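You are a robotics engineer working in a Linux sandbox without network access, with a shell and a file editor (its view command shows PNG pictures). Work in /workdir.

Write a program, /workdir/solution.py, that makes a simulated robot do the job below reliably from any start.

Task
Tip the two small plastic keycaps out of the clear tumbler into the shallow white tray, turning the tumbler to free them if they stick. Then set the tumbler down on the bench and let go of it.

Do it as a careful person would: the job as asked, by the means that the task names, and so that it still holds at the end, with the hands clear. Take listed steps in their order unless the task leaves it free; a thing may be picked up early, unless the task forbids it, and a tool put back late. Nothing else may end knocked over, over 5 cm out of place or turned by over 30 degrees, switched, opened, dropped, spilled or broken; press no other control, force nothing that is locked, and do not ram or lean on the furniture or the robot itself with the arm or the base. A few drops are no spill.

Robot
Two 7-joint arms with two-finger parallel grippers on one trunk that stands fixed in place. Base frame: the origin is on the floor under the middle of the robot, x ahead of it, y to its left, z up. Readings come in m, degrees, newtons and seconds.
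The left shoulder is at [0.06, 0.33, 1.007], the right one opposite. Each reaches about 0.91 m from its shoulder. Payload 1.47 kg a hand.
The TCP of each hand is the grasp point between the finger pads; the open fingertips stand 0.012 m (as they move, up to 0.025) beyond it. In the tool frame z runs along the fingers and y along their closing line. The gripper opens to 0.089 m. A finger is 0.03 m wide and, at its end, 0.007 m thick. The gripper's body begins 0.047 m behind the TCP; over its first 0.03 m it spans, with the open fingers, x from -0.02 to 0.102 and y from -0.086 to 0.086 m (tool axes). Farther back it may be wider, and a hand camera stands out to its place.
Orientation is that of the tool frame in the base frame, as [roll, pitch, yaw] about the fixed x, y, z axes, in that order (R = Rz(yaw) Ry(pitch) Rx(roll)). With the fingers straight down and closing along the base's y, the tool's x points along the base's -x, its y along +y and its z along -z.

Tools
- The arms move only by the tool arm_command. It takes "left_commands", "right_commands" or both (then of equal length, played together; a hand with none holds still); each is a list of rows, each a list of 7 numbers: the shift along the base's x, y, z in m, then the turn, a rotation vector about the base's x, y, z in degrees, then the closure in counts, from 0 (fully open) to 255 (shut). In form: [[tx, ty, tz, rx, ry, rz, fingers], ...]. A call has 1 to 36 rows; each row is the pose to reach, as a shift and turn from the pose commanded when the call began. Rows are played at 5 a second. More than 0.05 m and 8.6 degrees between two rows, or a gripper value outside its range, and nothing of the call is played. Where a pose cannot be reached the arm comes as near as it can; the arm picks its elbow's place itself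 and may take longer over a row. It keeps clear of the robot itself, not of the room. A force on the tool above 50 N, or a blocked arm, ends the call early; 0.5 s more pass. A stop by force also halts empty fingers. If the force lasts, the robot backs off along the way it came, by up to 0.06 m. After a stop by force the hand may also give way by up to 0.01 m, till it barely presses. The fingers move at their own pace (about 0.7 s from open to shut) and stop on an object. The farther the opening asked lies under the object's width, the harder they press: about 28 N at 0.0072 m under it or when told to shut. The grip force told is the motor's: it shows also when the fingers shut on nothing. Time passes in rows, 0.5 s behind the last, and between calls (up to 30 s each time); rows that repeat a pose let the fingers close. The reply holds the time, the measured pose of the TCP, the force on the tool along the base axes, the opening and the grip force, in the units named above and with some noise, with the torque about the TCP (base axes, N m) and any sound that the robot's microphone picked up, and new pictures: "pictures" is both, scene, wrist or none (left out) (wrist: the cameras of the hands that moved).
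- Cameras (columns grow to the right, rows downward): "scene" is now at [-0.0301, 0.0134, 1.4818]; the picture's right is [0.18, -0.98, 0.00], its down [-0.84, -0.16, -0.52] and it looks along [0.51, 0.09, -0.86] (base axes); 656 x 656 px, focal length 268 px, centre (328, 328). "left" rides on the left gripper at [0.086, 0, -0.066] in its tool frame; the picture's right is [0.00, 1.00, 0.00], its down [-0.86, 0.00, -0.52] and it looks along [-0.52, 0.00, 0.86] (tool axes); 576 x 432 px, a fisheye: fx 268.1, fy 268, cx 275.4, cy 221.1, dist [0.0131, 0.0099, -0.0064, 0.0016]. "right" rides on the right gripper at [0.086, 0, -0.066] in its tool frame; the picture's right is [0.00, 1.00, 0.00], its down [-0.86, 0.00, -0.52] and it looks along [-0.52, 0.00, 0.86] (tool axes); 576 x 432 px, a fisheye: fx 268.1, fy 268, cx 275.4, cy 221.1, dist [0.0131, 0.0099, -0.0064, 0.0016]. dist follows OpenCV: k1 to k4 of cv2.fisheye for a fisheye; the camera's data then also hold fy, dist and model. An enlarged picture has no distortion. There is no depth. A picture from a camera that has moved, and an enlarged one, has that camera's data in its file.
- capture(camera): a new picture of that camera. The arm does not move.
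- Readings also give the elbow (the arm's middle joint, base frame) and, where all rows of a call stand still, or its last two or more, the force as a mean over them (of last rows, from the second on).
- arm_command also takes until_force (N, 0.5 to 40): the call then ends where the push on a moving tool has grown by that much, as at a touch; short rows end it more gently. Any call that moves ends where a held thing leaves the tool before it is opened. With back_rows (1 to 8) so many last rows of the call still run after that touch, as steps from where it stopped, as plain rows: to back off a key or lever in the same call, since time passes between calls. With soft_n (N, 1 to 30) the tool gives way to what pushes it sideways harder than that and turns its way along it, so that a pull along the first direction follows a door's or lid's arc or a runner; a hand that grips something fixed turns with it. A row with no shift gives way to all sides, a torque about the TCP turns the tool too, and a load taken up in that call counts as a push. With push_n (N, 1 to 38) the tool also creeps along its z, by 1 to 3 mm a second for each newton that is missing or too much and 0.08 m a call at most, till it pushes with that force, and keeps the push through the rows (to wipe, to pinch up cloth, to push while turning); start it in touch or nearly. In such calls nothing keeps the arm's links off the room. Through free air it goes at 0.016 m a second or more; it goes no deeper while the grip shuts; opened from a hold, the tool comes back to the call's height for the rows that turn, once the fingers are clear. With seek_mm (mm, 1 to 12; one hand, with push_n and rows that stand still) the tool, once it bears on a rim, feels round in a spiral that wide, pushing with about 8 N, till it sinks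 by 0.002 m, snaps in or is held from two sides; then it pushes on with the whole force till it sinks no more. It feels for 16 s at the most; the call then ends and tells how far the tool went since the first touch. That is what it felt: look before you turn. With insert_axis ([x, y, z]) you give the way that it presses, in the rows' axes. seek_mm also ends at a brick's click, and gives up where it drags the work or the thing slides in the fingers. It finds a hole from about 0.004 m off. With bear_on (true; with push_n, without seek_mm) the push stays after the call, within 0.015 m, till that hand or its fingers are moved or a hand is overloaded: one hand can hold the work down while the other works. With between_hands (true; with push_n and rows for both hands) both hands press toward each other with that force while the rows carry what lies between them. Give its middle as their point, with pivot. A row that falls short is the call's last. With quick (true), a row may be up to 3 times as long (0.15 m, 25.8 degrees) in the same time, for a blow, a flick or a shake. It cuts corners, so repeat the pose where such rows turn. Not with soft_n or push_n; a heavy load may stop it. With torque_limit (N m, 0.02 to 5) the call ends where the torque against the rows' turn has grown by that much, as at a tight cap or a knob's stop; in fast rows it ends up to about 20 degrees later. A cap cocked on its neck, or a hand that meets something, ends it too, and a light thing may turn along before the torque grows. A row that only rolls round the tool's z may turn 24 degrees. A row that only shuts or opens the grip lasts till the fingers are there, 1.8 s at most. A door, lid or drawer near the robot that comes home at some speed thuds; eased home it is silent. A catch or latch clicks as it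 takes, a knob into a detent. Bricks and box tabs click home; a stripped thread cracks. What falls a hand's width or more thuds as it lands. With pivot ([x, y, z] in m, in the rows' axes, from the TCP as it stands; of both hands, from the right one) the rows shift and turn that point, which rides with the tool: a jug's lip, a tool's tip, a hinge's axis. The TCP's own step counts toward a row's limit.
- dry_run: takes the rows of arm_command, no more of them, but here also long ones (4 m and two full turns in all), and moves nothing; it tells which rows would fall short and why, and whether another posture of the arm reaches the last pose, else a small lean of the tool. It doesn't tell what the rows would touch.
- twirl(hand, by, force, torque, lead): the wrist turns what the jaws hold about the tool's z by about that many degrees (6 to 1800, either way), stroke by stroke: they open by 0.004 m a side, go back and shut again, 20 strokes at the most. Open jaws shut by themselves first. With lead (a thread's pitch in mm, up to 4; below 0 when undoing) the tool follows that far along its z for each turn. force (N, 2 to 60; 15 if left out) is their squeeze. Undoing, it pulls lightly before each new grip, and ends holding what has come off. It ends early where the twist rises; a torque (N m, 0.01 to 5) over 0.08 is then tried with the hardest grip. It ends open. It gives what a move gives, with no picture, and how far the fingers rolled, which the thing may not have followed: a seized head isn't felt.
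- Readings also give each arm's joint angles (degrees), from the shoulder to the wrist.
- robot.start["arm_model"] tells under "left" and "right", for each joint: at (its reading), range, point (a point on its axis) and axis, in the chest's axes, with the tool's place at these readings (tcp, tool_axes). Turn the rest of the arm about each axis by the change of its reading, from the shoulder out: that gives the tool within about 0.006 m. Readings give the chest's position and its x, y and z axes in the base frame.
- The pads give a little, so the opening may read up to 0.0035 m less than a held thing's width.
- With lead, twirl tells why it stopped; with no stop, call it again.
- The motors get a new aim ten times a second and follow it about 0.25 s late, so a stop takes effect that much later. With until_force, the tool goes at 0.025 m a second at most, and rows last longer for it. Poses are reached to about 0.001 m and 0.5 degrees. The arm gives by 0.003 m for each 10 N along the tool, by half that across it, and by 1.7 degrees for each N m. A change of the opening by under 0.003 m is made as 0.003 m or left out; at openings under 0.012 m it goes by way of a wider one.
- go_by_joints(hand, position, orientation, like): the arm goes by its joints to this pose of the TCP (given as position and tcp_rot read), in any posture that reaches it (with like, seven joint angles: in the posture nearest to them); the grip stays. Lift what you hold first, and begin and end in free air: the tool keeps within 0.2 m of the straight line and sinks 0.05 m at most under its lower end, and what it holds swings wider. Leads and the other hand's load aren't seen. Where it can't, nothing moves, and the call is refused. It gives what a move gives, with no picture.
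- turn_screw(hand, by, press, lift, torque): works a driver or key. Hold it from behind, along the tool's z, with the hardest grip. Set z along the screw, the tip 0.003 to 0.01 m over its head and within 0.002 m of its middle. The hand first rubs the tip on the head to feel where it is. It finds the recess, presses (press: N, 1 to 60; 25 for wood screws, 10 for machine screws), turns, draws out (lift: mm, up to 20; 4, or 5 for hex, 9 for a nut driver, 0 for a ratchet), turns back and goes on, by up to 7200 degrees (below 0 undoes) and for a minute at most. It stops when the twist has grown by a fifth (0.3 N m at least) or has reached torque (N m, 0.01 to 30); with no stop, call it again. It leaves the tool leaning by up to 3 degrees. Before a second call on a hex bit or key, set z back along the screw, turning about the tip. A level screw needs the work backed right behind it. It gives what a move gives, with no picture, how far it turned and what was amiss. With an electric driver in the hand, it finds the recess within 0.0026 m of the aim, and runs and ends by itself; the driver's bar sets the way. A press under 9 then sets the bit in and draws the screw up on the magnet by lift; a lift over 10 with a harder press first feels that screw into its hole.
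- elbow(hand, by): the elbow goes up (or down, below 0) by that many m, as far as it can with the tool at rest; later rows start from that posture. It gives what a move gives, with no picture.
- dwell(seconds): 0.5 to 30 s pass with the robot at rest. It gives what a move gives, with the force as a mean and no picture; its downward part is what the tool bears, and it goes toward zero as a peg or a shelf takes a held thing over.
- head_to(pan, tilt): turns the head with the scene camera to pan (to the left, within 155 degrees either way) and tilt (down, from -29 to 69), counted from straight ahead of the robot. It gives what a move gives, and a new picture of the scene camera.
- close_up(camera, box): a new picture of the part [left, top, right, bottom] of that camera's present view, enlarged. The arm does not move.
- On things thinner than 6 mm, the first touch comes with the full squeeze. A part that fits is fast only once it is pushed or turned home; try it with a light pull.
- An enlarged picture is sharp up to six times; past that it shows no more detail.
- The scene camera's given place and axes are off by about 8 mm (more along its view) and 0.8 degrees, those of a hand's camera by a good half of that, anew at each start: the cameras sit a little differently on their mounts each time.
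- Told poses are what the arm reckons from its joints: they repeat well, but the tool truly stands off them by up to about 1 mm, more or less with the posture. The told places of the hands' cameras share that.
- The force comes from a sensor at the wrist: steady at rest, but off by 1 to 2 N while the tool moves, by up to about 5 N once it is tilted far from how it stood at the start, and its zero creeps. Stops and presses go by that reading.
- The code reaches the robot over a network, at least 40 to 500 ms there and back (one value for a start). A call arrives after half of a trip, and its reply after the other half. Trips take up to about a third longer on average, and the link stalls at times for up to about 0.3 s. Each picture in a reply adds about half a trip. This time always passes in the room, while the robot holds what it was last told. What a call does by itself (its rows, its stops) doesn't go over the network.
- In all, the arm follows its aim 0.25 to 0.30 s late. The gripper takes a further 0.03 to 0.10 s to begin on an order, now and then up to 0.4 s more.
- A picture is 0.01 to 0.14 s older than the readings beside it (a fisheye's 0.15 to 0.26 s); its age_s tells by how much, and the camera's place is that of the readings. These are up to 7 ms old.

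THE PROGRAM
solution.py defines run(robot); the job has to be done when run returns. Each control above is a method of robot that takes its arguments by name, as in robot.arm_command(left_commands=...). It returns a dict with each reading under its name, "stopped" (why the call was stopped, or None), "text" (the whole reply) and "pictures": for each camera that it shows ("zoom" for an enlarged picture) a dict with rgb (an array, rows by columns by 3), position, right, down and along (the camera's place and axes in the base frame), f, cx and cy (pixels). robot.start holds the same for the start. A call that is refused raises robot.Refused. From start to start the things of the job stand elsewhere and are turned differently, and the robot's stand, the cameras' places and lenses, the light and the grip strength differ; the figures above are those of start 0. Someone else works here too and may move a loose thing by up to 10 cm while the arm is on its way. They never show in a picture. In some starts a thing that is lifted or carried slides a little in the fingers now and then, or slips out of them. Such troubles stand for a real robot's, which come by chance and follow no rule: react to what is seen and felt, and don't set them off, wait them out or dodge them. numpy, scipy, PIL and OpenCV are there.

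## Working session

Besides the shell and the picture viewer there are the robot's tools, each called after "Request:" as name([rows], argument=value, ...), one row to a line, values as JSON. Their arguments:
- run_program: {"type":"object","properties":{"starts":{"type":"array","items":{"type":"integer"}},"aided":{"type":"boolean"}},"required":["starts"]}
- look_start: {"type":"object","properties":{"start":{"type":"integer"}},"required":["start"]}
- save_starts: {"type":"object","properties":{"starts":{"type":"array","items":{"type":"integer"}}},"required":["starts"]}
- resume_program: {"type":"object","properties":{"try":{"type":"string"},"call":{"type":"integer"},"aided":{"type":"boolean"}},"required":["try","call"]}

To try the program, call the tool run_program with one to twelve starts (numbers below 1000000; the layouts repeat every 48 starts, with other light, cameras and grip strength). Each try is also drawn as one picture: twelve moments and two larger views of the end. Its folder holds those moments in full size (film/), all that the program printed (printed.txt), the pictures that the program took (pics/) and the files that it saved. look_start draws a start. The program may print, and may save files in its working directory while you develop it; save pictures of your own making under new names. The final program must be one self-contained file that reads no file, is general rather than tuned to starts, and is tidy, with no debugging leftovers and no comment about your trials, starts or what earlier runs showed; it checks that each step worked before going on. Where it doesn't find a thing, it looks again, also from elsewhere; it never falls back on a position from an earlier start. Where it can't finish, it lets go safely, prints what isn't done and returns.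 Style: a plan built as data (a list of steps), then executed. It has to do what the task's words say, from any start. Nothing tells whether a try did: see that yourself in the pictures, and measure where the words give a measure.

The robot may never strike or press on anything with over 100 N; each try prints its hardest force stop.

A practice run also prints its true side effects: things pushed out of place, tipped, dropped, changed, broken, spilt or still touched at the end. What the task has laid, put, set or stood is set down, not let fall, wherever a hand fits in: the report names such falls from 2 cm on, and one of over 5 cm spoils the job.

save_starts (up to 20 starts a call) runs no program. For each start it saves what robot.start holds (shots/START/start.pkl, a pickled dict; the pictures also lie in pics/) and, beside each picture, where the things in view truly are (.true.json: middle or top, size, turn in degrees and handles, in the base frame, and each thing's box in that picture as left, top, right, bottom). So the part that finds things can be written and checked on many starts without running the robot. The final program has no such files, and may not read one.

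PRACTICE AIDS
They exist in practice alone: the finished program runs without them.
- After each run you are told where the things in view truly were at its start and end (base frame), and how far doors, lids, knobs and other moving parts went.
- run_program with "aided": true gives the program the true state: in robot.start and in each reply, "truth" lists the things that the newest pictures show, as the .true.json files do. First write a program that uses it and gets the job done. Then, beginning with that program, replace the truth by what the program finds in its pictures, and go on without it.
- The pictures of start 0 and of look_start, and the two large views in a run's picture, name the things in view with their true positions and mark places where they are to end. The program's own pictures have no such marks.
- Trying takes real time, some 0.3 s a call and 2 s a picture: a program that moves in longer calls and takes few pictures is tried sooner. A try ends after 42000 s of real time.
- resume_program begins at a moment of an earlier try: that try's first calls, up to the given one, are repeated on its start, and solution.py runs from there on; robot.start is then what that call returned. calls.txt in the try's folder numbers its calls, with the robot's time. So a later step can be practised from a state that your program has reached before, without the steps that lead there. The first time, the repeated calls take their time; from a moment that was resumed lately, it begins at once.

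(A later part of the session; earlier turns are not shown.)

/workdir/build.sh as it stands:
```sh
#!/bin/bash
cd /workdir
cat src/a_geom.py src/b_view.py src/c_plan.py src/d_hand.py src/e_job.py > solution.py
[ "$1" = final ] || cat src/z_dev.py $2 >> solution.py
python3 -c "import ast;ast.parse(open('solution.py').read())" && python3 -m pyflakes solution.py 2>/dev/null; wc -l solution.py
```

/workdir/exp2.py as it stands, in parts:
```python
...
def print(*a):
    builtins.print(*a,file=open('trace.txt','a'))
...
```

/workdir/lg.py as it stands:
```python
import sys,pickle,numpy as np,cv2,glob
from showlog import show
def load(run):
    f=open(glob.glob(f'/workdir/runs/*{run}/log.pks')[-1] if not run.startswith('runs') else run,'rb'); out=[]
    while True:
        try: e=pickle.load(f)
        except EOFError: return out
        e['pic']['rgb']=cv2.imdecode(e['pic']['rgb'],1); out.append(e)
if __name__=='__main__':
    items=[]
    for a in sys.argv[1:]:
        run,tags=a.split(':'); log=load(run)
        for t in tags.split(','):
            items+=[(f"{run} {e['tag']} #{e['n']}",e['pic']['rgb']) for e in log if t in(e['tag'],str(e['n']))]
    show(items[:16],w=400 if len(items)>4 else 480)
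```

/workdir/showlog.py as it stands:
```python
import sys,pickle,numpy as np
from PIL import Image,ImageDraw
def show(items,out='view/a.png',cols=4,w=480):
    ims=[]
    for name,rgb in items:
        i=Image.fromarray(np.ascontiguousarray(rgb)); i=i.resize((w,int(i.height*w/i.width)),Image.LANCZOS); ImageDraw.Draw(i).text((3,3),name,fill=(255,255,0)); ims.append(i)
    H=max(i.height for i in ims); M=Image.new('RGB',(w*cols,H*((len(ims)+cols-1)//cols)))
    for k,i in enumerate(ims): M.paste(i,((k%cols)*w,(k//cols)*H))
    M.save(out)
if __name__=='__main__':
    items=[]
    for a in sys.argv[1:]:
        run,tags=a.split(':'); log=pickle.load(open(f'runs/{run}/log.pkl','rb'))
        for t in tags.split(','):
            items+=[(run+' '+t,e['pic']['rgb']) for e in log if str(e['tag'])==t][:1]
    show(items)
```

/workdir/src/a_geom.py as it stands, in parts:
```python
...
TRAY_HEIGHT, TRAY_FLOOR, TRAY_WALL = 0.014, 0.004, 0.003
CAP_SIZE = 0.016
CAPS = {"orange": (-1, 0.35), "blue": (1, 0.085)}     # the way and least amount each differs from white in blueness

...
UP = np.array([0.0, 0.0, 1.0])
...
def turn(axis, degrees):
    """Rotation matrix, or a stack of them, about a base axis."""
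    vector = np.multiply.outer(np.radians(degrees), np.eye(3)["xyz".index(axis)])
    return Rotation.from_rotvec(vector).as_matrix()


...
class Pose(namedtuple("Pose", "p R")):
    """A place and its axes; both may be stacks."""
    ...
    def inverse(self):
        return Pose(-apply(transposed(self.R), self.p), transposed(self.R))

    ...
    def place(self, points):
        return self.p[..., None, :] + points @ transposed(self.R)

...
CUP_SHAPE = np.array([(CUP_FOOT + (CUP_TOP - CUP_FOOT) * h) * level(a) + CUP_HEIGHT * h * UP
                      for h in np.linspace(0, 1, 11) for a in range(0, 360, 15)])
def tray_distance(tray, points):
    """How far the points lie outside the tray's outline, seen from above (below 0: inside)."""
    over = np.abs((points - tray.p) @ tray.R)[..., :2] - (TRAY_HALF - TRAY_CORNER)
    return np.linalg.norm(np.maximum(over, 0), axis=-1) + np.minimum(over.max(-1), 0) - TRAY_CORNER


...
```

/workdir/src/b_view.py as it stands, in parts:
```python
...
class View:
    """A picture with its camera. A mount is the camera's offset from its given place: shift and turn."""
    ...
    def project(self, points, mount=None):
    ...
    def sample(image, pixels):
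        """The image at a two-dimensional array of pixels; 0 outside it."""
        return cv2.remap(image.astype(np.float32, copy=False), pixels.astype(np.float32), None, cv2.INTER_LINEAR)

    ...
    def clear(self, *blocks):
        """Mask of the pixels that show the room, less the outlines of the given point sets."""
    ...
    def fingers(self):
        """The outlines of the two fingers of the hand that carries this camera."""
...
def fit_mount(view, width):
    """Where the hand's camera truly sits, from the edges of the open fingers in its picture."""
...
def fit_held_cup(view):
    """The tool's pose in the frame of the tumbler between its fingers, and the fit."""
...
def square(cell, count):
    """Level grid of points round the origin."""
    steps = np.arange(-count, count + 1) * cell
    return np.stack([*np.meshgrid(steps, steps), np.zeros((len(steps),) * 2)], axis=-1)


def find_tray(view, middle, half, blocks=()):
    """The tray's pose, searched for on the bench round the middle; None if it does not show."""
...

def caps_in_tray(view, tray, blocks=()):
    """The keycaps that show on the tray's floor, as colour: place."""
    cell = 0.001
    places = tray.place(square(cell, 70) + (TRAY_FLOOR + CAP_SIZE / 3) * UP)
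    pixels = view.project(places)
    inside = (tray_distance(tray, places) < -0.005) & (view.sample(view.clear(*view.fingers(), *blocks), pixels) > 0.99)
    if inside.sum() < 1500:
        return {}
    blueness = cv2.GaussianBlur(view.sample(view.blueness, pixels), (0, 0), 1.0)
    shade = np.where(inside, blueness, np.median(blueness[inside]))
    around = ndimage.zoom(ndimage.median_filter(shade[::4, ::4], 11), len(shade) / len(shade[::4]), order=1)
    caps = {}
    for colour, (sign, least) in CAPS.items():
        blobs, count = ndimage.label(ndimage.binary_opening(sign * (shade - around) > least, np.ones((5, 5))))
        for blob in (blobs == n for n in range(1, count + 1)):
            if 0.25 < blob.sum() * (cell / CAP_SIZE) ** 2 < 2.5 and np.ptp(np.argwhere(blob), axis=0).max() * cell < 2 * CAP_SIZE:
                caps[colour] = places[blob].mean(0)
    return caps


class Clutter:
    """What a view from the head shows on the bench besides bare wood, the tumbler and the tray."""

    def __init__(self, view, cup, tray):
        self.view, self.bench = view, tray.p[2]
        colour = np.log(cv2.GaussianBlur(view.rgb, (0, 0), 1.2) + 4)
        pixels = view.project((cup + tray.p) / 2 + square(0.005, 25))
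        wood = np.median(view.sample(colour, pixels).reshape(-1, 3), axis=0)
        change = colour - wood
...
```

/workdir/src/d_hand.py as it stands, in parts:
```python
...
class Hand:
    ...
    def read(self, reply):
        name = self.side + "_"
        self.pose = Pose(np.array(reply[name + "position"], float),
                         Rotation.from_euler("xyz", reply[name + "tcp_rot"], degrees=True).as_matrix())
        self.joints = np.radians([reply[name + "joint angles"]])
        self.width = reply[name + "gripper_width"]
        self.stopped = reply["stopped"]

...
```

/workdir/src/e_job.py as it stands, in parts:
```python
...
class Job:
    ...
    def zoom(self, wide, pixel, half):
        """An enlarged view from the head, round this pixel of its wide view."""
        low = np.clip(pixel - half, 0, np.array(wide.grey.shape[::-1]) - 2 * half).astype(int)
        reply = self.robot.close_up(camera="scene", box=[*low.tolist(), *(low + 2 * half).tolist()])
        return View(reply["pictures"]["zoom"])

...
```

View /workdir/view/a.png

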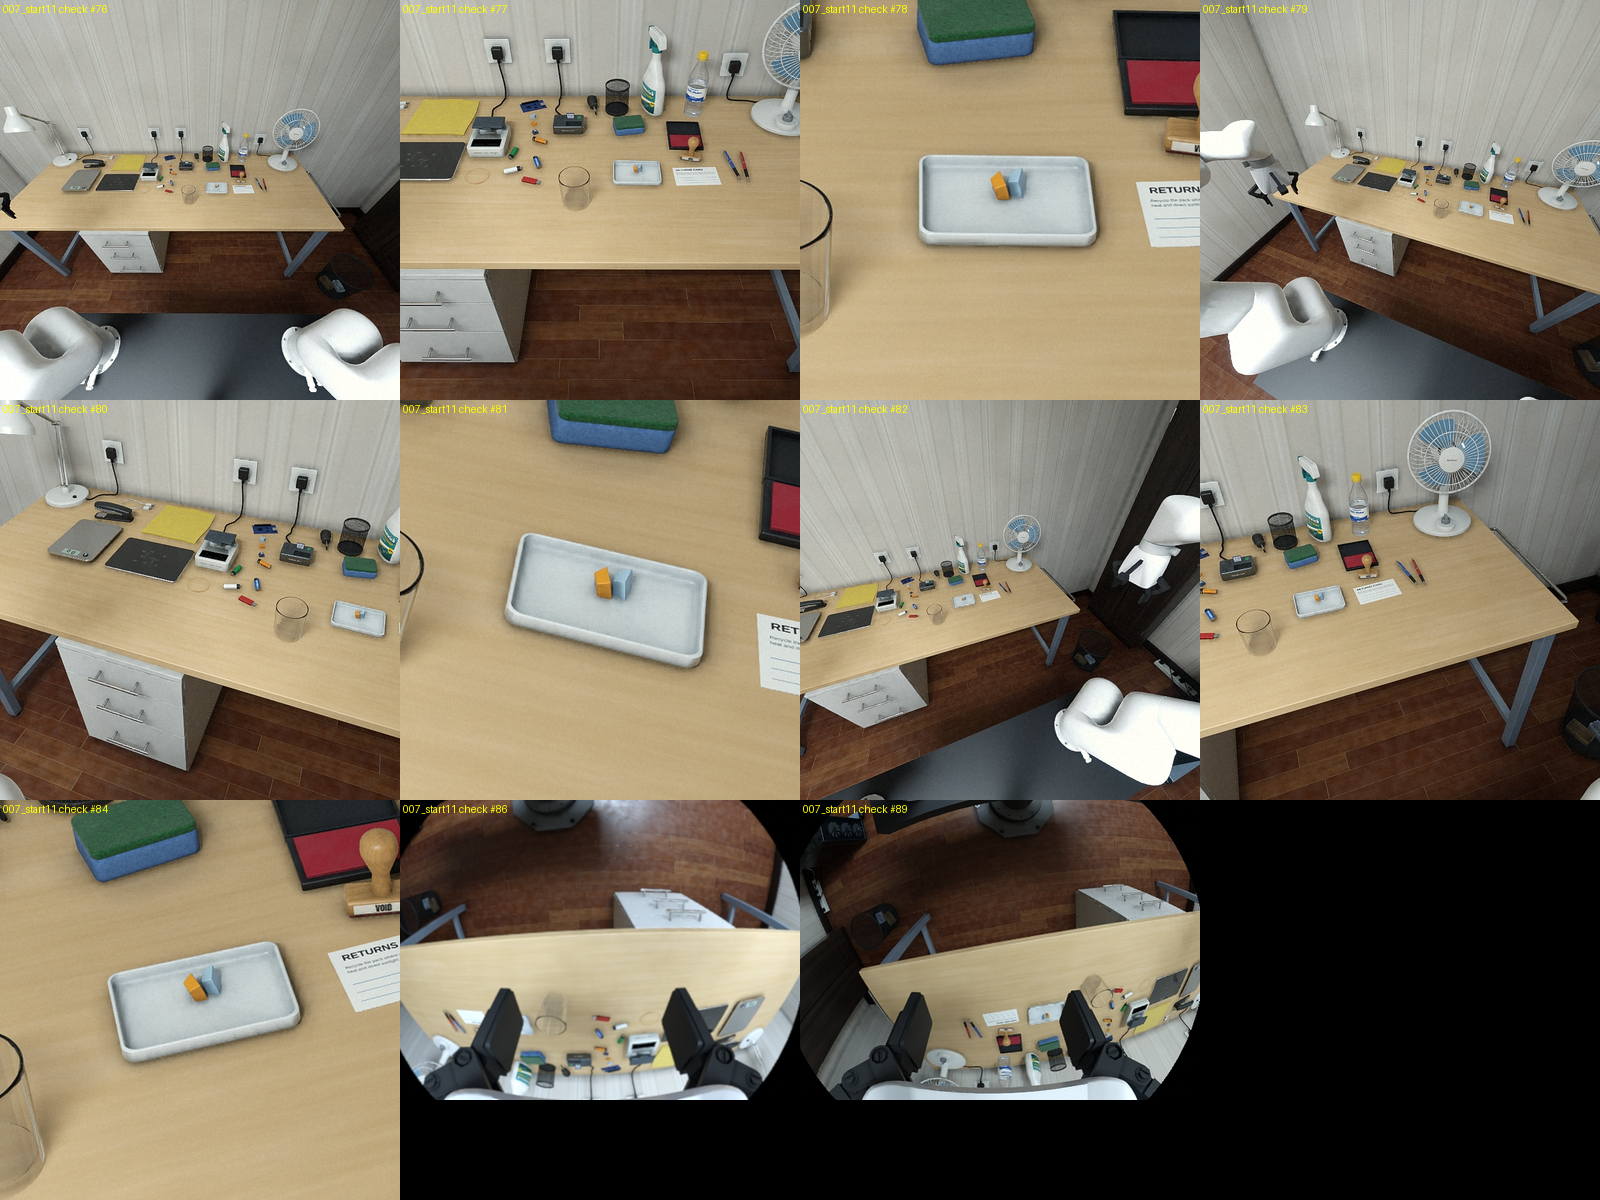

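```bash
cd /workdir && cat > t10.py <<'EOF'
exec(open('src/a_geom.py').read()); exec(open('src/b_view.py').read())
import pickle,glob,sys,time
from lg import load,show
np.set_printoptions(precision=2,suppress=True,linewidth=200)
def stats(view,tray,blocks,caps):
    cell = 0.001
    places = tray.place(square(cell, 70) + (TRAY_FLOOR + CAP_SIZE / 3) * UP)
    pixels = view.project(places)
    inside = (tray_distance(tray, places) < -0.005) & (view.sample(view.clear(*view.fingers(), *blocks), pixels) > 0.99)
    if inside.sum() < 1500: return []
    blueness = cv2.GaussianBlur(view.sample(view.blueness, pixels), (0, 0), 1.0)
    shade = np.where(inside, blueness, np.median(blueness[inside]))
    around = ndimage.zoom(ndimage.median_filter(shade[::4, ::4], 15), len(shade) / len(shade[::4]), order=1)
    out=[]
    grey=view.sample(view.grey,pixels)
    for colour, (sign, least) in CAPS.items():
        blobs, count = ndimage.label(ndimage.binary_opening(sign * (shade - around) > least, np.ones((5, 5))))
        for blob in (blobs == n for n in range(1, count + 1)):
            p=places[blob].mean(0); true=any(np.linalg.norm((p-c)[:2])<0.014 and c[2]<0.757 for c in caps)
            out.append((colour,true,blob.sum(),np.ptp(np.argwhere(blob), axis=0).max(),np.percentile(sign*(shade-around)[blob],80),np.median(grey[blob])/np.median(grey[inside])))
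    return out
rows=[]
for f in sorted(glob.glob('runs/00[45]_*/log.pkl')):
    log=pickle.load(open(f,'rb')); T={}
    for e in log:
        for t in e['truth']: T[t['name']]=t
        tag=e['tag']
        if tag in('scene','zoom','near','at','shut','lifted','over','back','down','away'): continue
        v=View(e['pic'],e['pose'] and Pose(*e['pose']))
        if tag=='high': mount=fit_mount(v,e['width']).values; continue
        v.mount=mount
        tp=Pose(np.array(T['weighing tray']['centre'])-.007*UP,turn('z',T['weighing tray']['yaw']))
        held,fit=fit_held_cup(v); bl=[(v.tool@held.inverse()).place(CUP_SHAPE)]
        caps=[np.array(t['centre']) for t in e['truth'] if 'keycap' in t['name']]
        if tag in ('ready','brink',90,'raised','check'): rows+=[(f[9:17],tag,*r) for r in stats(v,tp,bl,caps)]
log=load('007_start11')
for e in log:
    if e['n'] in(78,81,84):
        v=View(e['pic']); T={t['name']:t for t in e['truth']}
        tp=find_tray(v,np.array([.86,-.1,.74]),.05); print(tp and tp.p)
        if tp: rows+=[('11',e['n'],*r) for r in stats(v,tp,[],[])]
for c in CAPS:
  for t in (True,False):
    R=np.array([r[4:] for r in rows if r[2]==c and r[3]==t and r[0]!='11'])
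    if len(R): print(c,t,len(R),'min',R.min(0),'p10',np.percentile(R,10,axis=0),'max',R.max(0))
for r in rows:
    if not r[3] or (r[2]=='blue' and r[6]<0.17): print(r[:4],np.array(r[4:]))
EOF
python3 t10.py
```

```text
None
None
None
orange True 23 min [185.    15.     1.01   0.34] p10 [210.    17.     1.16   0.46] max [444.    26.     1.65   0.95]
blue True 24 min [187.    15.     0.17   0.55] p10 [198.9   17.     0.19   0.77] max [382.    24.     0.33   1.26]
blue False 7 min [25.    4.    0.09  0.7 ] p10 [31.    5.2   0.09  0.7 ] max [379.    55.     0.12   1.25]
('start15/', 'ready', 'blue', False) [163.    25.     0.11   1.12]
('start15/', 'check', 'blue', False) [142.    23.     0.1    1.25]
('start7/l', 'brink', 'blue', False) [280.    25.     0.11   1.  ]
('start7/l', 90, 'blue', False) [379.    29.     0.12   0.95]
('start7/l', 'raised', 'blue', False) [35.    6.    0.09  0.82]
('start10/', 90, 'blue', False) [327.    55.     0.11   0.7 ]
('start8/l', 'raised', 'blue', False) [25.    4.    0.09  0.7 ]
```

```bash
cd /workdir && python3 - <<'EOF'
p='src/b_view.py'; s=open(p).read()
old=s[s.index("def caps_in_tray"):s.index("class Clutter")]
new='''def caps_in_tray(view, tray, blocks=()):
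    """The keycaps that show on the tray's floor, as colour: place."""
    cell = 0.001
    places = tray.place(square(cell, 70) + (TRAY_FLOOR + CAP_SIZE / 3) * UP)
    pixels = view.project(places)
    inside = (tray_distance(tray, places) < -0.005) & (view.sample(view.clear(*view.fingers(), *blocks), pixels) > 0.99)
    if inside.sum() < 1500:
        return {}
    blueness = cv2.GaussianBlur(view.sample(view.blueness, pixels), (0, 0), 1.0)
    shade = np.where(inside, blueness, np.median(blueness[inside]))
    shade -= ndimage.zoom(ndimage.median_filter(shade[::4, ::4], 15), len(shade) / len(shade[::4]), order=1)
    caps = {}
    for colour, (sign, least) in CAPS.items():
        blobs, count = ndimage.label(ndimage.binary_opening(sign * shade > 0.6 * least, np.ones((5, 5))))
        for blob in (blobs == n for n in range(1, count + 1)):
            strength = np.percentile(sign * shade[blob], 80)
            if 0.2 < blob.sum() * (cell / CAP_SIZE) ** 2 < 3.5 and strength > least:
                caps[colour], least = places[blob].mean(0), strength
    return caps


'''
s=s.replace(old,new); open(p,'w').write(s)
p='src/a_geom.py'; s=open(p).read()
s=s.replace('''CAPS = {"orange": (-1, 0.35), "blue": (1, 0.085)}''','''CAPS = {"orange": (-1, 0.7), "blue": (1, 0.145)} ''')
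open(p,'w').write(s)
s=open('t10.py').read()
s=s.replace("> least, np","> .6*least, np").replace("tp=find_tray(v,np.array([.86,-.1,.74]),.05); print(tp and tp.p)","tp=find_tray(View([x for x in log if x['n']==e['n']-1][0]['pic']),np.array([.72,0,.74]),.42); print(tp and list(caps_in_tray(v,tp)))")
open('t10.py','w').write(s)
EOF
python3 t10.py; ./build.sh dev
```

```text
['orange', 'blue']
['orange', 'blue']
['orange', 'blue']
orange True 23 min [178.    15.     1.01   0.34] p10 [194.    16.     1.16   0.46] max [430.    26.     1.65   0.95]
blue True 24 min [186.    15.     0.17   0.55] p10 [195.5   16.3    0.19   0.77] max [380.    24.     0.33   1.26]
blue False 6 min [25.    4.    0.1   0.69] p10 [77.5  13.    0.1   0.77] max [369.    51.     0.12   1.25]
('start15/', 'ready', 'blue', False) [139.    22.     0.11   1.12]
('start15/', 'check', 'blue', False) [130.    22.     0.1    1.25]
('start7/l', 'brink', 'blue', False) [251.    25.     0.11   0.96]
('start7/l', 90, 'blue', False) [369.    28.     0.12   0.95]
('start7/l', 'raised', 'blue', False) [25.    4.    0.1   0.85]
('start10/', 90, 'blue', False) [283.    51.     0.11   0.69]
('11', 78, 'orange', False) [331.    31.     1.4    0.67]
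('11', 78, 'blue', False) [414.    34.     0.26   0.71]
('11', 81, 'orange', False) [332.    31.     1.4    0.67]
('11', 81, 'blue', False) [410.    34.     0.25   0.73]
('11', 84, 'orange', False) [330.    31.     1.37   0.65]
('11', 84, 'blue', False) [423.    34.     0.26   0.7 ]
1116 solution.py
```

Request:
run_program(starts=[12,13,14,16,17,18,19,6], aided=true)

```text
start 12: the program ran to its end; ended at 116 s after 78 calls; force stops 0; side effects: none; picture: runs/008_start12/film.png
truly, at the start (base frame, m): tumbler middle [0.7, 0.12, 0.786], turned 180.0 degrees; weighing tray middle [0.86, -0.058, 0.747], turned 175.0 degrees
truly, at the end (base frame, m): tumbler middle [0.699, 0.121, 0.786], turned -180.0 degrees; weighing tray middle [0.86, -0.058, 0.747], turned 175.0 degrees; spare keycap middle [0.84, -0.073, 0.749], turned 124.0 degrees; spare keycap middle [0.856, -0.057, 0.751], turned -173.0 degrees
truly, parts that move: charger lid turns from 0 (shut) to 110 (open) degrees: -0 at the start, -0 to -0 on the way, -0 at the end; small computer's power button slides from 0 (shut) to 2 (open) mm: -0 at the start, -0 to -0 on the way, -0 at the end; ink pad lid turns from 0 (shut) to 178 (open) degrees: 178 at the start, 178 to 178 on the way, 178 at the end
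Done: both keycaps lie in the tray and the tumbler stands on the bench.

start 13: the program ran to its end; ended at 141 s after 82 calls; force stops 0; side effects: none; picture: runs/008_start13/film.png
truly, at the start (base frame, m): tumbler middle [0.7, 0.12, 0.786], turned 180.0 degrees; weighing tray middle [0.788, -0.05, 0.747], turned -139.0 degrees
truly, at the end (base frame, m): tumbler middle [0.699, 0.121, 0.786], turned -180.0 degrees; weighing tray middle [0.788, -0.05, 0.747], turned -139.0 degrees; spare keycap middle [0.779, -0.07, 0.749], turned 112.0 degrees; spare keycap middle [0.794, -0.049, 0.751], turned 141.0 degrees
truly, parts that move: charger lid turns from 0 (shut) to 110 (open) degrees: -0 at the start, -0 to -0 on the way, -0 at the end; small computer's power button slides from 0 (shut) to 2 (open) mm: -0 at the start, -0 to -0 on the way, -0 at the end; ink pad lid turns from 0 (shut) to 178 (open) degrees: 178 at the start, 178 to 178 on the way, 178 at the end
Done: both keycaps lie in the tray and the tumbler stands on the bench.

start 14: the program ran to its end; ended at 123 s after 94 calls; force stops 0; side effects: none; picture: runs/008_start14/film.png
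truly, at the start (base frame, m): tumbler middle [0.7, 0.07, 0.786], turned 180.0 degrees; weighing tray middle [0.68, -0.2, 0.747], turned -115.0 degrees
truly, at the end (base frame, m): tumbler middle [0.7, 0.069, 0.786], turned -180.0 degrees; weighing tray middle [0.68, -0.2, 0.747], turned -115.0 degrees; spare keycap middle [0.668, -0.194, 0.749], turned 124.0 degrees; spare keycap middle [0.685, -0.18, 0.749], turned -174.0 degrees
truly, parts that move: small computer's power button slides from 0 (shut) to 2 (open) mm: -0 at the start, -0 to -0 on the way, -0 at the end; ink pad lid turns from 0 (shut) to 178 (open) degrees: 178 at the start, 178 to 178 on the way, 178 at the end; charger lid turns from 0 (shut) to 110 (open) degrees: -0 at the start, -0 to -0 on the way, -0 at the end
Done: both keycaps lie in the tray and the tumbler stands on the bench.

start 16: the program ran to its end; ended at 127 s after 90 calls; force stops 0; side effects: none; picture: runs/008_start16/film.png
truly, at the start (base frame, m): tumbler middle [0.7, 0.12, 0.786], turned 180.0 degrees; weighing tray middle [0.56, -0.094, 0.747], turned 158.0 degrees
truly, at the end (base frame, m): tumbler middle [0.698, 0.122, 0.786], turned -179.0 degrees; weighing tray middle [0.56, -0.094, 0.747], turned 158.0 degrees; spare keycap middle [0.552, -0.104, 0.751], turned -2.0 degrees; spare keycap middle [0.571, -0.098, 0.751], turned 41.0 degrees
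truly, parts that move: charger lid turns from 0 (shut) to 110 (open) degrees: -0 at the start, -0 to -0 on the way, -0 at the end
Done: both keycaps lie in the tray and the tumbler stands on the bench.

start 17: the program ran to its end; ended at 122 s after 91 calls; force stops 0; side effects: none; picture: runs/008_start17/film.png
truly, at the start (base frame, m): tumbler middle [0.7, 0.17, 0.786], turned 180.0 degrees; weighing tray middle [0.568, -0.076, 0.747], turned -32.0 degrees
truly, at the end (base frame, m): tumbler middle [0.7, 0.17, 0.786], turned 176.0 degrees; weighing tray middle [0.568, -0.076, 0.747], turned -32.0 degrees; spare keycap middle [0.563, -0.089, 0.751], turned -22.0 degrees; spare keycap middle [0.582, -0.078, 0.751], turned -29.0 degrees
truly, parts that move: charger lid turns from 0 (shut) to 110 (open) degrees: -0 at the start, -0 to -0 on the way, -0 at the end
Done: both keycaps lie in the tray and the tumbler stands on the bench.

start 18: the program crashed; ended at 482 s after 356 calls; force stops 0; side effects: none; picture: runs/008_start18/film.png
truly, at the start (base frame, m): tumbler middle [0.7, 0.17, 0.786], turned 180.0 degrees; weighing tray middle [0.581, -0.092, 0.747], turned 55.0 degrees
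truly, at the end (base frame, m): tumbler middle [0.697, 0.173, 0.786], turned 178.0 degrees; weighing tray middle [0.581, -0.092, 0.747], turned 55.0 degrees; spare keycap middle [0.57, -0.106, 0.758], turned 54.0 degrees; spare keycap middle [0.574, -0.104, 0.749], turned -127.0 degrees
truly, parts that move: charger lid turns from 0 (shut) to 110 (open) degrees: -0 at the start, -0 to -0 on the way, -0 at the end; small computer's power button slides from 0 (shut) to 2 (open) mm: -0 at the start, -0 to -0 on the way, -0 at the end; ink pad lid turns from 0 (shut) to 178 (open) degrees: 178 at the start, 178 to 178 on the way, 178 at the end
Could not check the result: no blue keycap shows in the tray.
Could not check the result: no blue keycap shows in the tray.
Could not check the result: no blue keycap shows in the tray.
Could not reach over the tumbler: tipping and turning have not brought both keycaps into the tray.
Traceback (most recent call last):
  File "solution.py", line 1116, in run
    def run(robot): _run(_Proxy(robot))
                    ~~~~^^^^^^^^^^^^^^^
  File "solution.py", line 1044, in run
    if all(job.done or attempt(job, step) for step in PLAN):
       ~~~^^^^^^^^^^^^^^^^^^^^^^^^^^^^^^^^^^^^^^^^^^^^^^^^^
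  File "solution.py", line 1044, in <genexpr>
    if all(job.done or attempt(job, step) for step in PLAN):
                       ~~~~~~~^^^^^^^^^^^
  File "solution.py", line 1112, in attempt
    if step.action.__name__=='reach' and job.grip: extra+=' %s yaw %.0f cost %.2f mount %s'%(job.grip.side,job.grip.yaw,job.grip.cost,job.hand.mount*1e3)
                                                                                                                                      ^^^^^^^^^^^^^^
AttributeError: 'NoneType' object has no attribute 'mount'

start 19: the program ran to its end; ended at 119 s after 80 calls; force stops 0; side effects: none; picture: runs/008_start19/film.png
truly, at the start (base frame, m): tumbler middle [0.75, 0.07, 0.786], turned 180.0 degrees; weighing tray middle [0.736, -0.072, 0.747], turned -73.0 degrees
truly, at the end (base frame, m): tumbler middle [0.75, 0.07, 0.786], turned 179.0 degrees; weighing tray middle [0.736, -0.072, 0.747], turned -73.0 degrees; spare keycap middle [0.722, -0.078, 0.749], turned -177.0 degrees; spare keycap middle [0.755, -0.061, 0.751], turned -117.0 degrees
truly, parts that move: charger lid turns from 0 (shut) to 110 (open) degrees: -0 at the start, -0 to -0 on the way, -0 at the end; small computer's power button slides from 0 (shut) to 2 (open) mm: -0 at the start, -0 to -0 on the way, -0 at the end
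Done: both keycaps lie in the tray and the tumbler stands on the bench.

start 6: the program ran to its end; ended at 285 s after 155 calls; force stops 0; side effects: none; picture: runs/008_start6/film.png
truly, at the start (base frame, m): tumbler middle [0.7, 0.12, 0.786], turned 180.0 degrees; weighing tray middle [0.689, -0.187, 0.747], turned 57.0 degrees
truly, at the end (base frame, m): tumbler middle [0.693, 0.122, 0.786], turned 171.0 degrees; weighing tray middle [0.689, -0.187, 0.747], turned 57.0 degrees; spare keycap middle [0.675, -0.199, 0.749], turned -148.0 degrees; spare keycap middle [0.701, -0.195, 0.751], turned -125.0 degrees
truly, parts that move: charger lid turns from 0 (shut) to 110 (open) degrees: -0 at the start, -0 to -0 on the way, -0 at the end; small computer's power button slides from 0 (shut) to 2 (open) mm: -0 at the start, -0 to -0 on the way, -0 at the end; ink pad lid turns from 0 (shut) to 178 (open) degrees: 178 at the start, 178 to 178 on the way, 178 at the end
Could not carry it to the tray: the tumbler has slid in the fingers and needs a new grip.
Could not carry it to the tray: the tumbler has slid in the fingers and needs a new grip.
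Done: both keycaps lie in the tray and the tumbler stands on the bench.
```

```bash
cd /workdir && cat > tr.sh <<'EOF'
#!/bin/bash
# compact trace: tr.sh run [grep pattern]
sed -e 's/ tray \[[^]]*\] d/ d/; s/|| tray err/|T/; s/cup err/C/; s/  */ /g; s/\[ /[/g; s/ the force on the tool changed.*//' /workdir/runs/$1/trace.txt | cut -c1-${W:-150}
EOF
chmod +x tr.sh; ./tr.sh 008_start18 | grep -n -v "^ #" | cut -c1-140 | head -70; python3 - <<'EOF'
from lg import *
log=load('008_start18')
ck=[e for e in log if e['tag']=='check']
tp=[e for e in log if e['tag']=='tip']
sel=[ck[2],ck[5],ck[9],ck[10]]+tp[11:13]+tp[24:26]
show([(f"{e['tag']} #{e['n']}",e['pic']['rgb']) for e in sel],w=400)
EOF
```

```text
1:clear_view ok #2 t=7 cpu 0.0 
2:survey ok #4 t=8 cpu 0.6 cup [699.6 181.3 740. ] tray [587. -79. 740.] 55 caps [] |T [6. 13. 0.] C [-0.4 11.3 0. ] caps []
3:reach ok #6 t=16 cpu 1.1 cup [699.7 171. 739.5] tray [587.1 -89.3 739.5] 55 caps [] |T [6.1 2.7 -0.5] C [-0.3 1. -0.5] caps [[293, 60, 17]
4:descend ok #10 t=19 cpu 0.1 cup [699.7 170.2 738.7] tray [587.1 -89.3 739.5] 55 caps [] |T [6.1 2.7 -0.5] C [-0.3 0.2 -1.3] caps []
6:take ok #13 t=23 cpu 0.1 
8:lift ok #15 t=25 cpu 0.1 
9: dry ok ['stopped', 'text', 'every row is in reach', 'truth', 'pictures'] every row is in reach
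10: pour [-26.7 0. 0. ] 0.0 -30.0
19: pour [-26.7 0. 0. ] 0.0 -30.0
23:carry ok #39 t=47 cpu 1.3 
37:tip ok #66 t=92 cpu 0.9 
49:carry_back ok #88 t=113 cpu 0.8 
51: STOP 92 arm_command stopped in row 7 (left hand):
52:set_down ok #92 t=117 cpu 0.1 
53:let_go ok #93 t=118 cpu 0.0 
54:withdraw ok #96 t=128 cpu 0.0 
55:check FAILED #111 t=149 cpu 2.4 cup [697.5 170.5 739.5] tray [587.4 -89.4 739.5] 55 caps ['orange'] |T [6.4 2.6 -0.5] C [-0.5 1.5 -0.5] c
56:carry_back ok #111 t=149 cpu 0.0 
57:set_down ok #111 t=149 cpu 0.0 
58:let_go ok #111 t=149 cpu 0.0 
59:withdraw ok #111 t=149 cpu 0.0 
60:clear_view ok #111 t=149 cpu 0.0 
61:survey ok #126 t=170 cpu 2.3 cup [697.2 170.5 739.5] tray [587.1 -89.3 739.5] 55 caps ['orange'] |T [6.1 2.7 -0.5] C [-0.8 1.5 -0.5] caps
62:reach ok #128 t=174 cpu 1.2 cup [697. 169.9 738.8] tray [586.9 -89.9 738.8] 55 caps ['orange'] |T [5.9 2.1 -1.2] C [-1. 0.9 -1.2] caps []
63:descend ok #132 t=178 cpu 0.1 cup [696.7 169.5 738.6] tray [586.9 -89.9 738.8] 55 caps ['orange'] |T [5.9 2.1 -1.2] C [-1.3 0.5 -1.4] cap
65:take ok #135 t=182 cpu 0.1 
67:lift ok #137 t=184 cpu 0.1 
68: pour [13.3 0. 0. ] 195.0 15.0
77:carry ok #154 t=200 cpu 0.9 
84: dry left hand would fall short: row 5 (row 5: the arm is stretched; short by 0.002 m and 10.0 degrees; no clear posture reaches the last
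87: dry left hand would fall short: row 4, 5 (row 4: the arm is stretched; short by 0.002 m and 4.0 degrees; no clear posture reaches the la
94:tip ok #187 t=250 cpu 1.1 
103:carry_back ok #203 t=264 cpu 0.6 
105: STOP 207 arm_command stopped in row 8 (left hand):
106:set_down ok #207 t=269 cpu 0.1 
107:let_go ok #208 t=270 cpu 0.0 
108:withdraw ok #211 t=278 cpu 0.0 
109:check FAILED #226 t=299 cpu 2.4 cup [697. 171.3 738.8] tray [586.8 -90. 738.8] 55 caps ['orange'] |T [5.8 2. -1.2] C [-1. 0.3 -1.2] caps
110:carry_back ok #226 t=299 cpu 0.0 
111:set_down ok #226 t=299 cpu 0.0 
112:let_go ok #226 t=299 cpu 0.0 
113:withdraw ok #226 t=299 cpu 0.0 
114:clear_view ok #226 t=299 cpu 0.0 
115:survey ok #241 t=322 cpu 2.6 cup [697.1 171.5 738.8] tray [586.7 -89.8 738.8] 56 caps ['orange'] |T [5.7 2.2 -1.2] C [-0.9 0.5 -1.2] cap
116:reach ok #243 t=327 cpu 1.3 cup [696.6 171.3 739.2] tray [586.2 -90. 739.2] 56 caps ['orange'] |T [5.2 2. -0.8] C [-1.4 0.3 -0.8] caps [
117:descend ok #247 t=330 cpu 0.1 cup [696. 170.5 738.9] tray [586.2 -90. 739.2] 56 caps ['orange'] |T [5.2 2. -0.8] C [-2. -0.5 -1.1] caps 
119:take ok #250 t=334 cpu 0.1 
121:lift ok #252 t=336 cpu 0.1 
122: pour [26.7 0. 0. ] 180.0 15.0
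131:carry ok #269 t=351 cpu 1.0 
137: dry left hand would fall short: row 4, 5 (row 4: the arm is stretched; short by 0.003 m and 10.0 degrees; no clear posture reaches the 
140: dry left hand would fall short: row 5 (row 5: the arm is stretched; short by 0.006 m and 25.0 degrees; no clear posture reaches the las
143: dry left hand would fall short: row 4, 5 (row 4: the arm is stretched; short by 0.002 m and 8.0 degrees; no clear posture reaches the l
149:tip ok #302 t=410 cpu 1.2 
158:carry_back ok #318 t=425 cpu 0.7 
160: STOP 322 arm_command stopped in row 8 (left hand):
161:set_down ok #322 t=430 cpu 0.1 
162:let_go ok #323 t=431 cpu 0.0 
163:withdraw ok #326 t=439 cpu 0.0 
164:check FAILED #341 t=460 cpu 2.8 cup [696.1 173.6 739.2] tray [586.2 -90.1 739.2] 56 caps ['orange'] |T [5.2 1.9 -0.8] C [-0.9 0.6 -0.8] 
165:carry_back ok #341 t=460 cpu 0.0 
166:set_down ok #341 t=460 cpu 0.0 
167:let_go ok #341 t=460 cpu 0.0 
168:withdraw ok #341 t=460 cpu 0.0 
169:clear_view ok #341 t=460 cpu 0.0 
170:survey ok #356 t=482 cpu 3.0 cup [695.9 173.5 739.2] tray [586.2 -90.1 739.2] 56 caps ['orange'] |T [5.2 1.9 -0.8] C [-1.1 0.5 -0.8] cap
```

View /workdir/view/a.png

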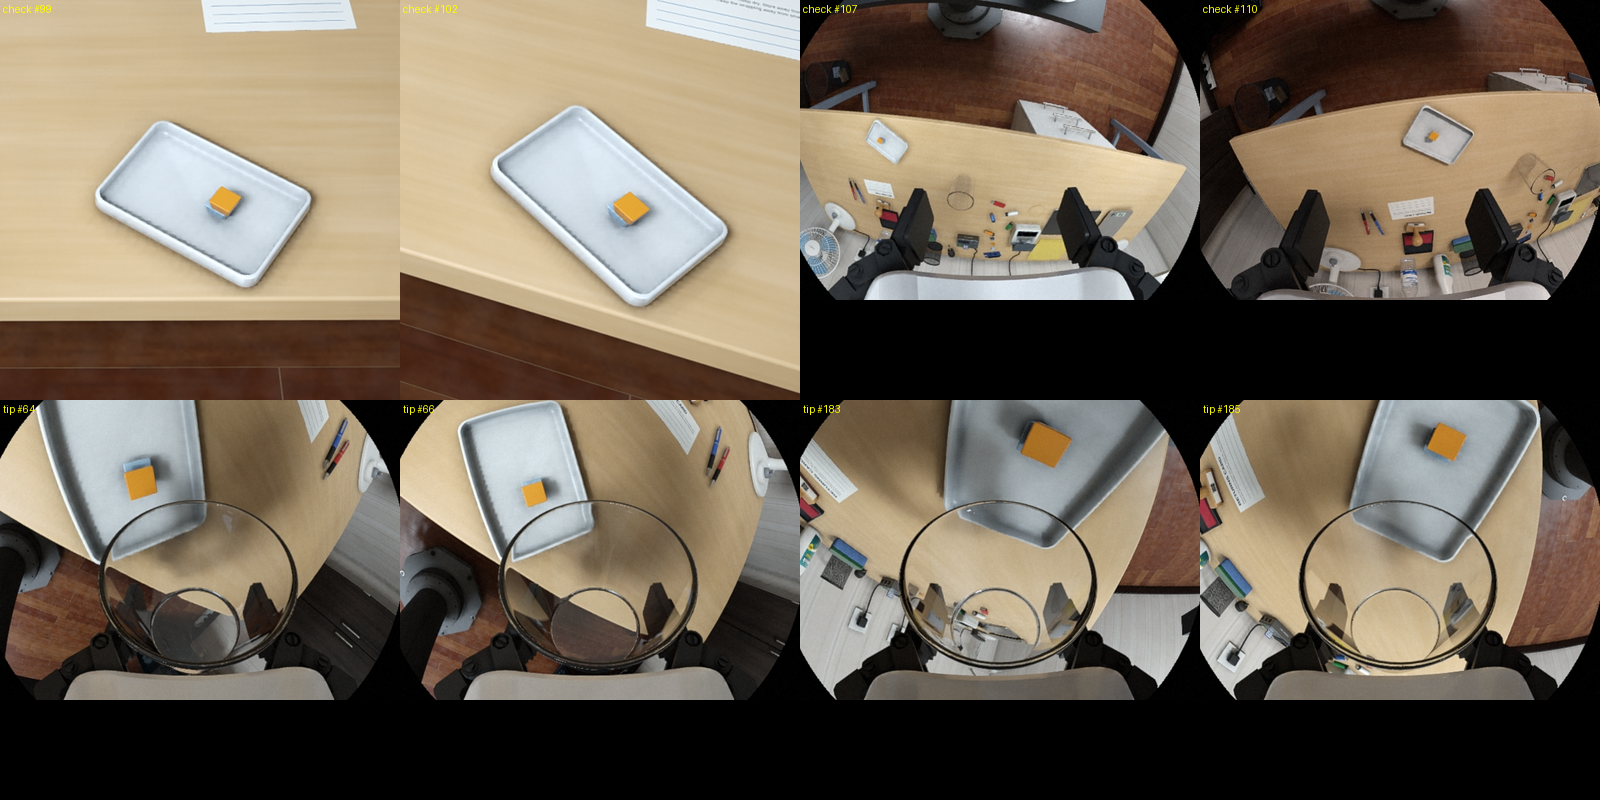

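```bash
cd /workdir && W=125 ./tr.sh 008_start6 | sed 's/ caps.*//; s/|T[^C]*C/C/' | grep -v -E "^(clear_view|take|lift|let_go|withdraw|descend)" | head -90; ./tr.sh 008_start18 | sed -n '27,34p' | sed 's/F\[.*tilt \([0-9]*\) lip/tilt \1 lip/; s/|T.*caps//' ; grep -h -o "tilt [0-9]* lip [0-9]*\|caps \[\[.*" runs/008_start18/trace.txt | sed -n '30,48p' | paste - -
```

```text
survey ok #4 t=8 cpu 0.6 cup [710.7 116.9 740. ] tray [701.7 -191.4 740. ] 57
reach ok #6 t=17 cpu 1.3 cup [700.5 119.3 740.6] tray [691.6 -189. 740.6] 57
 #13 w0.0752 F[-0.7 -0.2 -2.1] slip 2/1 tilt 1 lip 87 d15 C [0.7 0.1 -0.2] tilt 0
 #15 w0.0752 F[-0.7 -0.5 -4.7] slip 2/1 tilt 1 lip 125 d2 C [1.3 0.1 -0.7] tilt 0
 dry ok ['stopped', 'text', 'every row is in reach', 'truth', 'pictures'] every row is in reach
 pour [13.3 0. 0. ] 195.0 15.0
 #18 w0.0752 F[-0.9 -0.5 -4.7] slip 2/1 tilt 1 lip 127 d1 C [0.7 0.6 0.3] tilt 0
 #20 w0.0771 F[-0.8 -0.6 -4.7] slip 17/1 tilt 1 lip 109 d1 C [0.4 -0.3 -0.3] tilt 0
carry FAILED #20 t=36 cpu 0.4 
 #22 w0.0771 F[-0.9 -0.5 -4.6] slip 17/1 tilt 1 lip 126 d1 C [0.2 0.7 0.5] tilt 0
 #24 w0.0768 F[-0.8 -0.8 -4.6] slip 18/1 tilt 1 lip 125 d1 C [1.3 0.7 0.4] tilt 1
carry_back ok #24 t=42 cpu 0.1 
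 #27 w0.0768 F[-1. -0.6 -4.5] slip 18/1 tilt 0 lip 101 d1 C [0.9 0.2 -0.7] tilt 1
 STOP 28 arm_command stopped in row 8 (right hand):
set_down ok #28 t=48 cpu 0.1 
survey ok #34 t=63 cpu 0.5 cup [697.7 120.1 740.6] tray [691.3 -188.9 740.6] 57
reach ok #36 t=71 cpu 1.1 cup [698.2 120.1 741.1] tray [691.8 -188.9 741.1] 57
 #43 w0.0749 F[-0.8 0. -2. ] slip 3/1 tilt 1 lip 86 d15 C [0.7 -0. 0. ] tilt 0
 #45 w0.0749 F[-1. -0.3 -4.8] slip 3/1 tilt 1 lip 126 d2 C [0.7 0.3 -0.9] tilt 0
 pour [13.3 0. 0. ] 195.0 15.0
 #48 w0.0749 F[-1.1 -0.3 -4.4] slip 3/1 tilt 1 lip 126 d1 C [0.1 -0.4 -0.4] tilt 0
 #50 w0.0749 F[-0.9 -0.2 -4.8] slip 3/1 tilt 1 lip 125 d1 C [0.5 0.1 -0.1] tilt 0
 #52 w0.0768 F[-0.8 -0.1 -4.7] slip 31/3 tilt 3 lip 96 d1 C [0.9 1.1 0.7] tilt 5
carry FAILED #52 t=93 cpu 0.5 
 #54 w0.0768 F[-0.8 -0.3 -4.8] slip 33/2 tilt 2 lip 125 d1 C [1.5 0.4 0.3] tilt 1
 #56 w0.0768 F[-0.8 -0.5 -4.8] slip 33/2 tilt 2 lip 125 d1 C [1.3 0.2 -0.4] tilt 1
 #58 w0.0768 F[-1.1 -0.3 -4.8] slip 33/2 tilt 2 lip 126 d1 C [1.7 0.3 -0.4] tilt 1
carry_back ok #58 t=102 cpu 0.2 
 #61 w0.0768 F[-0.7 -0.3 -4.7] slip 33/2 tilt 0 lip 102 d1 C [1.3 -0.3 0.2] tilt 3
 STOP 62 arm_command stopped in row 8 (right hand):
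set_down ok #62 t=108 cpu 0.1 
survey ok #68 t=122 cpu 0.5 cup [693.7 122.1 741.1] tray [691.6 -188.9 741.1] 57
reach ok #70 t=131 cpu 1.1 cup [693.8 121.9 741. ] tray [691.6 -189.1 741. ] 57
 #77 w0.0735 F[-1.1 -0.2 -1.8] slip 2/1 tilt 1 lip 86 d15 C [0.3 -0.3 -0.3] tilt 0
 #79 w0.0735 F[-0.9 -0.3 -4.7] slip 2/1 tilt 1 lip 126 d2 C [1.1 0.2 -0.3] tilt 0
 pour [13.3 0. 0. ] 195.0 15.0
 #82 w0.0735 F[-1. -0.3 -4.8] slip 7/0 tilt 1 lip 124 d1 C [0.6 0.9 -0.2] tilt 3
 #84 w0.0735 F[-0.9 0. -4.6] slip 7/0 tilt 1 lip 125 d1 C [0.2 -0. -0.2] tilt 3
 #86 w0.0735 F[-1. -0.2 -4.8] slip 7/0 tilt 1 lip 127 d1 C [-0. 0.8 1. ] tilt 3
 #88 w0.0735 F[-1. -0.1 -4.3] slip 7/0 tilt 1 lip 126 d1 C [0.7 0.6 0.1] tilt 3
 #90 w0.0735 F[-1. -0.3 -4.6] slip 7/0 tilt 7 lip 124 d1 C [0.3 -0. -0.4] tilt 9
 #92 w0.0735 F[-0.8 -0.1 -4.1] slip 7/0 tilt 20 lip 119 d1 C [0. 0.5 -0.6] tilt 22
 #94 w0.0735 F[-0.4 -0.1 -3.8] slip 7/0 tilt 33 lip 109 d1 C [0.2 0.3 0.4] tilt 35
 #96 w0.0735 F[-0.3 0.1 -3.2] slip 6/1 tilt 47 lip 94 d1 C [0.8 1.7 0.8] tilt 48
 #98 w0.0735 F[0. 0.1 -2.9] slip 6/1 tilt 58 lip 79 d0 C [1.1 1. 1.3] tilt 60
carry ok #98 t=170 cpu 0.9 
 #100 w0.0735 F[0. 0.1 -2.8] slip 6/1 tilt 74 lip 38 d1 C [1.6 0.3 1.4] tilt 76
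 #102 w0.0735 F[-0.1 -0.3 -3. ] slip 6/1 tilt 86 lip 19 d1 C [0.9 0.1 1.6] tilt 87
 #104 w0.0735 F[0. -0.2 -3. ] slip 6/1 tilt 92 lip 7 d1 C [1.3 0.2 1.3] tilt 94
 #106 w0.0735 F[0.1 -0.2 -3. ] slip 7/5 tilt 89 lip 11 d1 C [1.3 0.4 1.6] tilt 90
 #109 w0.0735 F[-0.3 -0.3 -3.1] slip 7/5 tilt 98 lip 9 d1 C [1. 0.2 1.7] tilt 98
 #111 w0.0735 F[-0.2 -0.5 -3.1] slip 7/5 tilt 101 lip 8 d1 C [0.9 0.5 1.1] tilt 102
 #113 w0.0735 F[-0.5 -0.4 -3.1] slip 7/5 tilt 104 lip 8 d1 C [0.6 0.7 1.9] tilt 105
 #115 w0.0735 F[-0.4 -0.5 -3.2] slip 7/5 tilt 107 lip 8 d1 C [0.8 0.2 2. ] tilt 108
 #117 w0.0735 F[-0.3 -0.4 -3.3] slip 7/5 tilt 110 lip 8 d1 C [1.6 0.1 1.2] tilt 111
 #119 w0.0735 F[-0.3 -0.3 -3.6] slip 9/10 tilt 108 lip 8 d1 C [1. -0.2 1. ] tilt 109
 #122 w0.0735 F[-0.3 -0.5 -3.1] slip 9/10 tilt 98 lip 26 d1 ob C [0.9 -0. 1.5] tilt 99
 #124 w0.0735 F[0. -0.2 -2.8] slip 9/10 tilt 76 lip 41 d1 ob C [1.5 0.8 0.3] tilt 77
 #126 w0.0735 F[0. -0.2 -2.9] slip 9/10 tilt 58 lip 79 d1 ob C [1.4 0.9 0.1] tilt 59
tip ok #126 t=235 cpu 0.9 
 #128 w0.0735 F[-0.2 -0.1 -3.3] slip 9/10 tilt 36 lip 105 d1 ob C [1. 0.5 -0. ] tilt 37
 #130 w0.0735 F[-0.3 -0.1 -3.8] slip 9/10 tilt 24 lip 116 d1 ob C [0.7 1.9 0.3] tilt 25
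 #132 w0.0735 F[-0.6 -0.2 -4.1] slip 9/10 tilt 13 lip 123 d1 ob C [0. 1.9 -0.5] tilt 13
 #134 w0.0735 F[-0.9 -0.3 -4.5] slip 9/10 tilt 6 lip 125 d1 ob C [1. 0.8 0.1] tilt 6
 #136 w0.0735 F[-0.9 -0.4 -4.7] slip 10/10 tilt 10 lip 125 d1 ob C [0.4 0.6 -0.2] tilt 9
 #138 w0.0735 F[-1. -0.5 -4.2] slip 10/10 tilt 10 lip 124 d1 ob C [0.9 0.5 0.3] tilt 9
 #140 w0.0735 F[-1. -0.5 -4.6] slip 10/10 tilt 10 lip 123 d1 ob C [0.1 1.8 0.6] tilt 9
 #142 w0.0735 F[-1.2 -0.3 -4.4] slip 10/10 tilt 10 lip 125 d1 ob C [-0.1 1.5 0. ] tilt 9
 #144 w0.0735 F[-1. -0.3 -4.7] slip 10/10 tilt 10 lip 123 d1 ob C [0.6 1.3 0.2] tilt 9
carry_back ok #144 t=263 cpu 0.7 
 #147 w0.0735 F[-0.7 -0.5 -4.1] slip 10/10 tilt 0 lip 102 d1 ob C [-0.2 0.5 0.3] tilt 1
 STOP 148 arm_command stopped in row 8 (right hand):
set_down ok #148 t=269 cpu 0.1 
check ok #155 t=283 cpu 0.6 cup [692.9 121.1 741. ] tray [691.7 -189.1 741. ] 57
 #47 w0.0749 tilt 95 lip 9 d2  [[-91, 8, 36]]
 #49 w0.0749 tilt 98 lip 10 d2  [[-89, 7, 40]]
 #51 w0.0749 tilt 102 lip 8 d2  [[-47, 3, 26]]
 #53 w0.0749 tilt 104 lip 10 d2  [[-14, -1, 9]]
 #55 w0.0749 tilt 107 lip 10 d2  [[-14, -1, 9]]
 #57 w0.0749 tilt 110 lip 10 d2  [[-14, -1, 9]]
 #59 w0.0749 tilt 113 lip 9 d2  [[-14, -1, 9]]
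 #62 w0.0749 tilt 98 lip 27 d2 ob  [[-14, -1, 9]]
caps [[-93, 8, 33]]	tilt 95 lip 9
caps [[-91, 8, 36]]	tilt 98 lip 10
caps [[-89, 7, 40]]	tilt 102 lip 8
caps [[-47, 3, 26]]	tilt 104 lip 10
caps [[-14, -1, 9]]	tilt 107 lip 10
caps [[-14, -1, 9]]	tilt 110 lip 10
caps [[-14, -1, 9]]	tilt 113 lip 9
caps [[-14, -1, 9]]	tilt 98 lip 27
caps [[-14, -1, 9]]	tilt 76 lip 39
caps [[-14, -1, 9]]	
```

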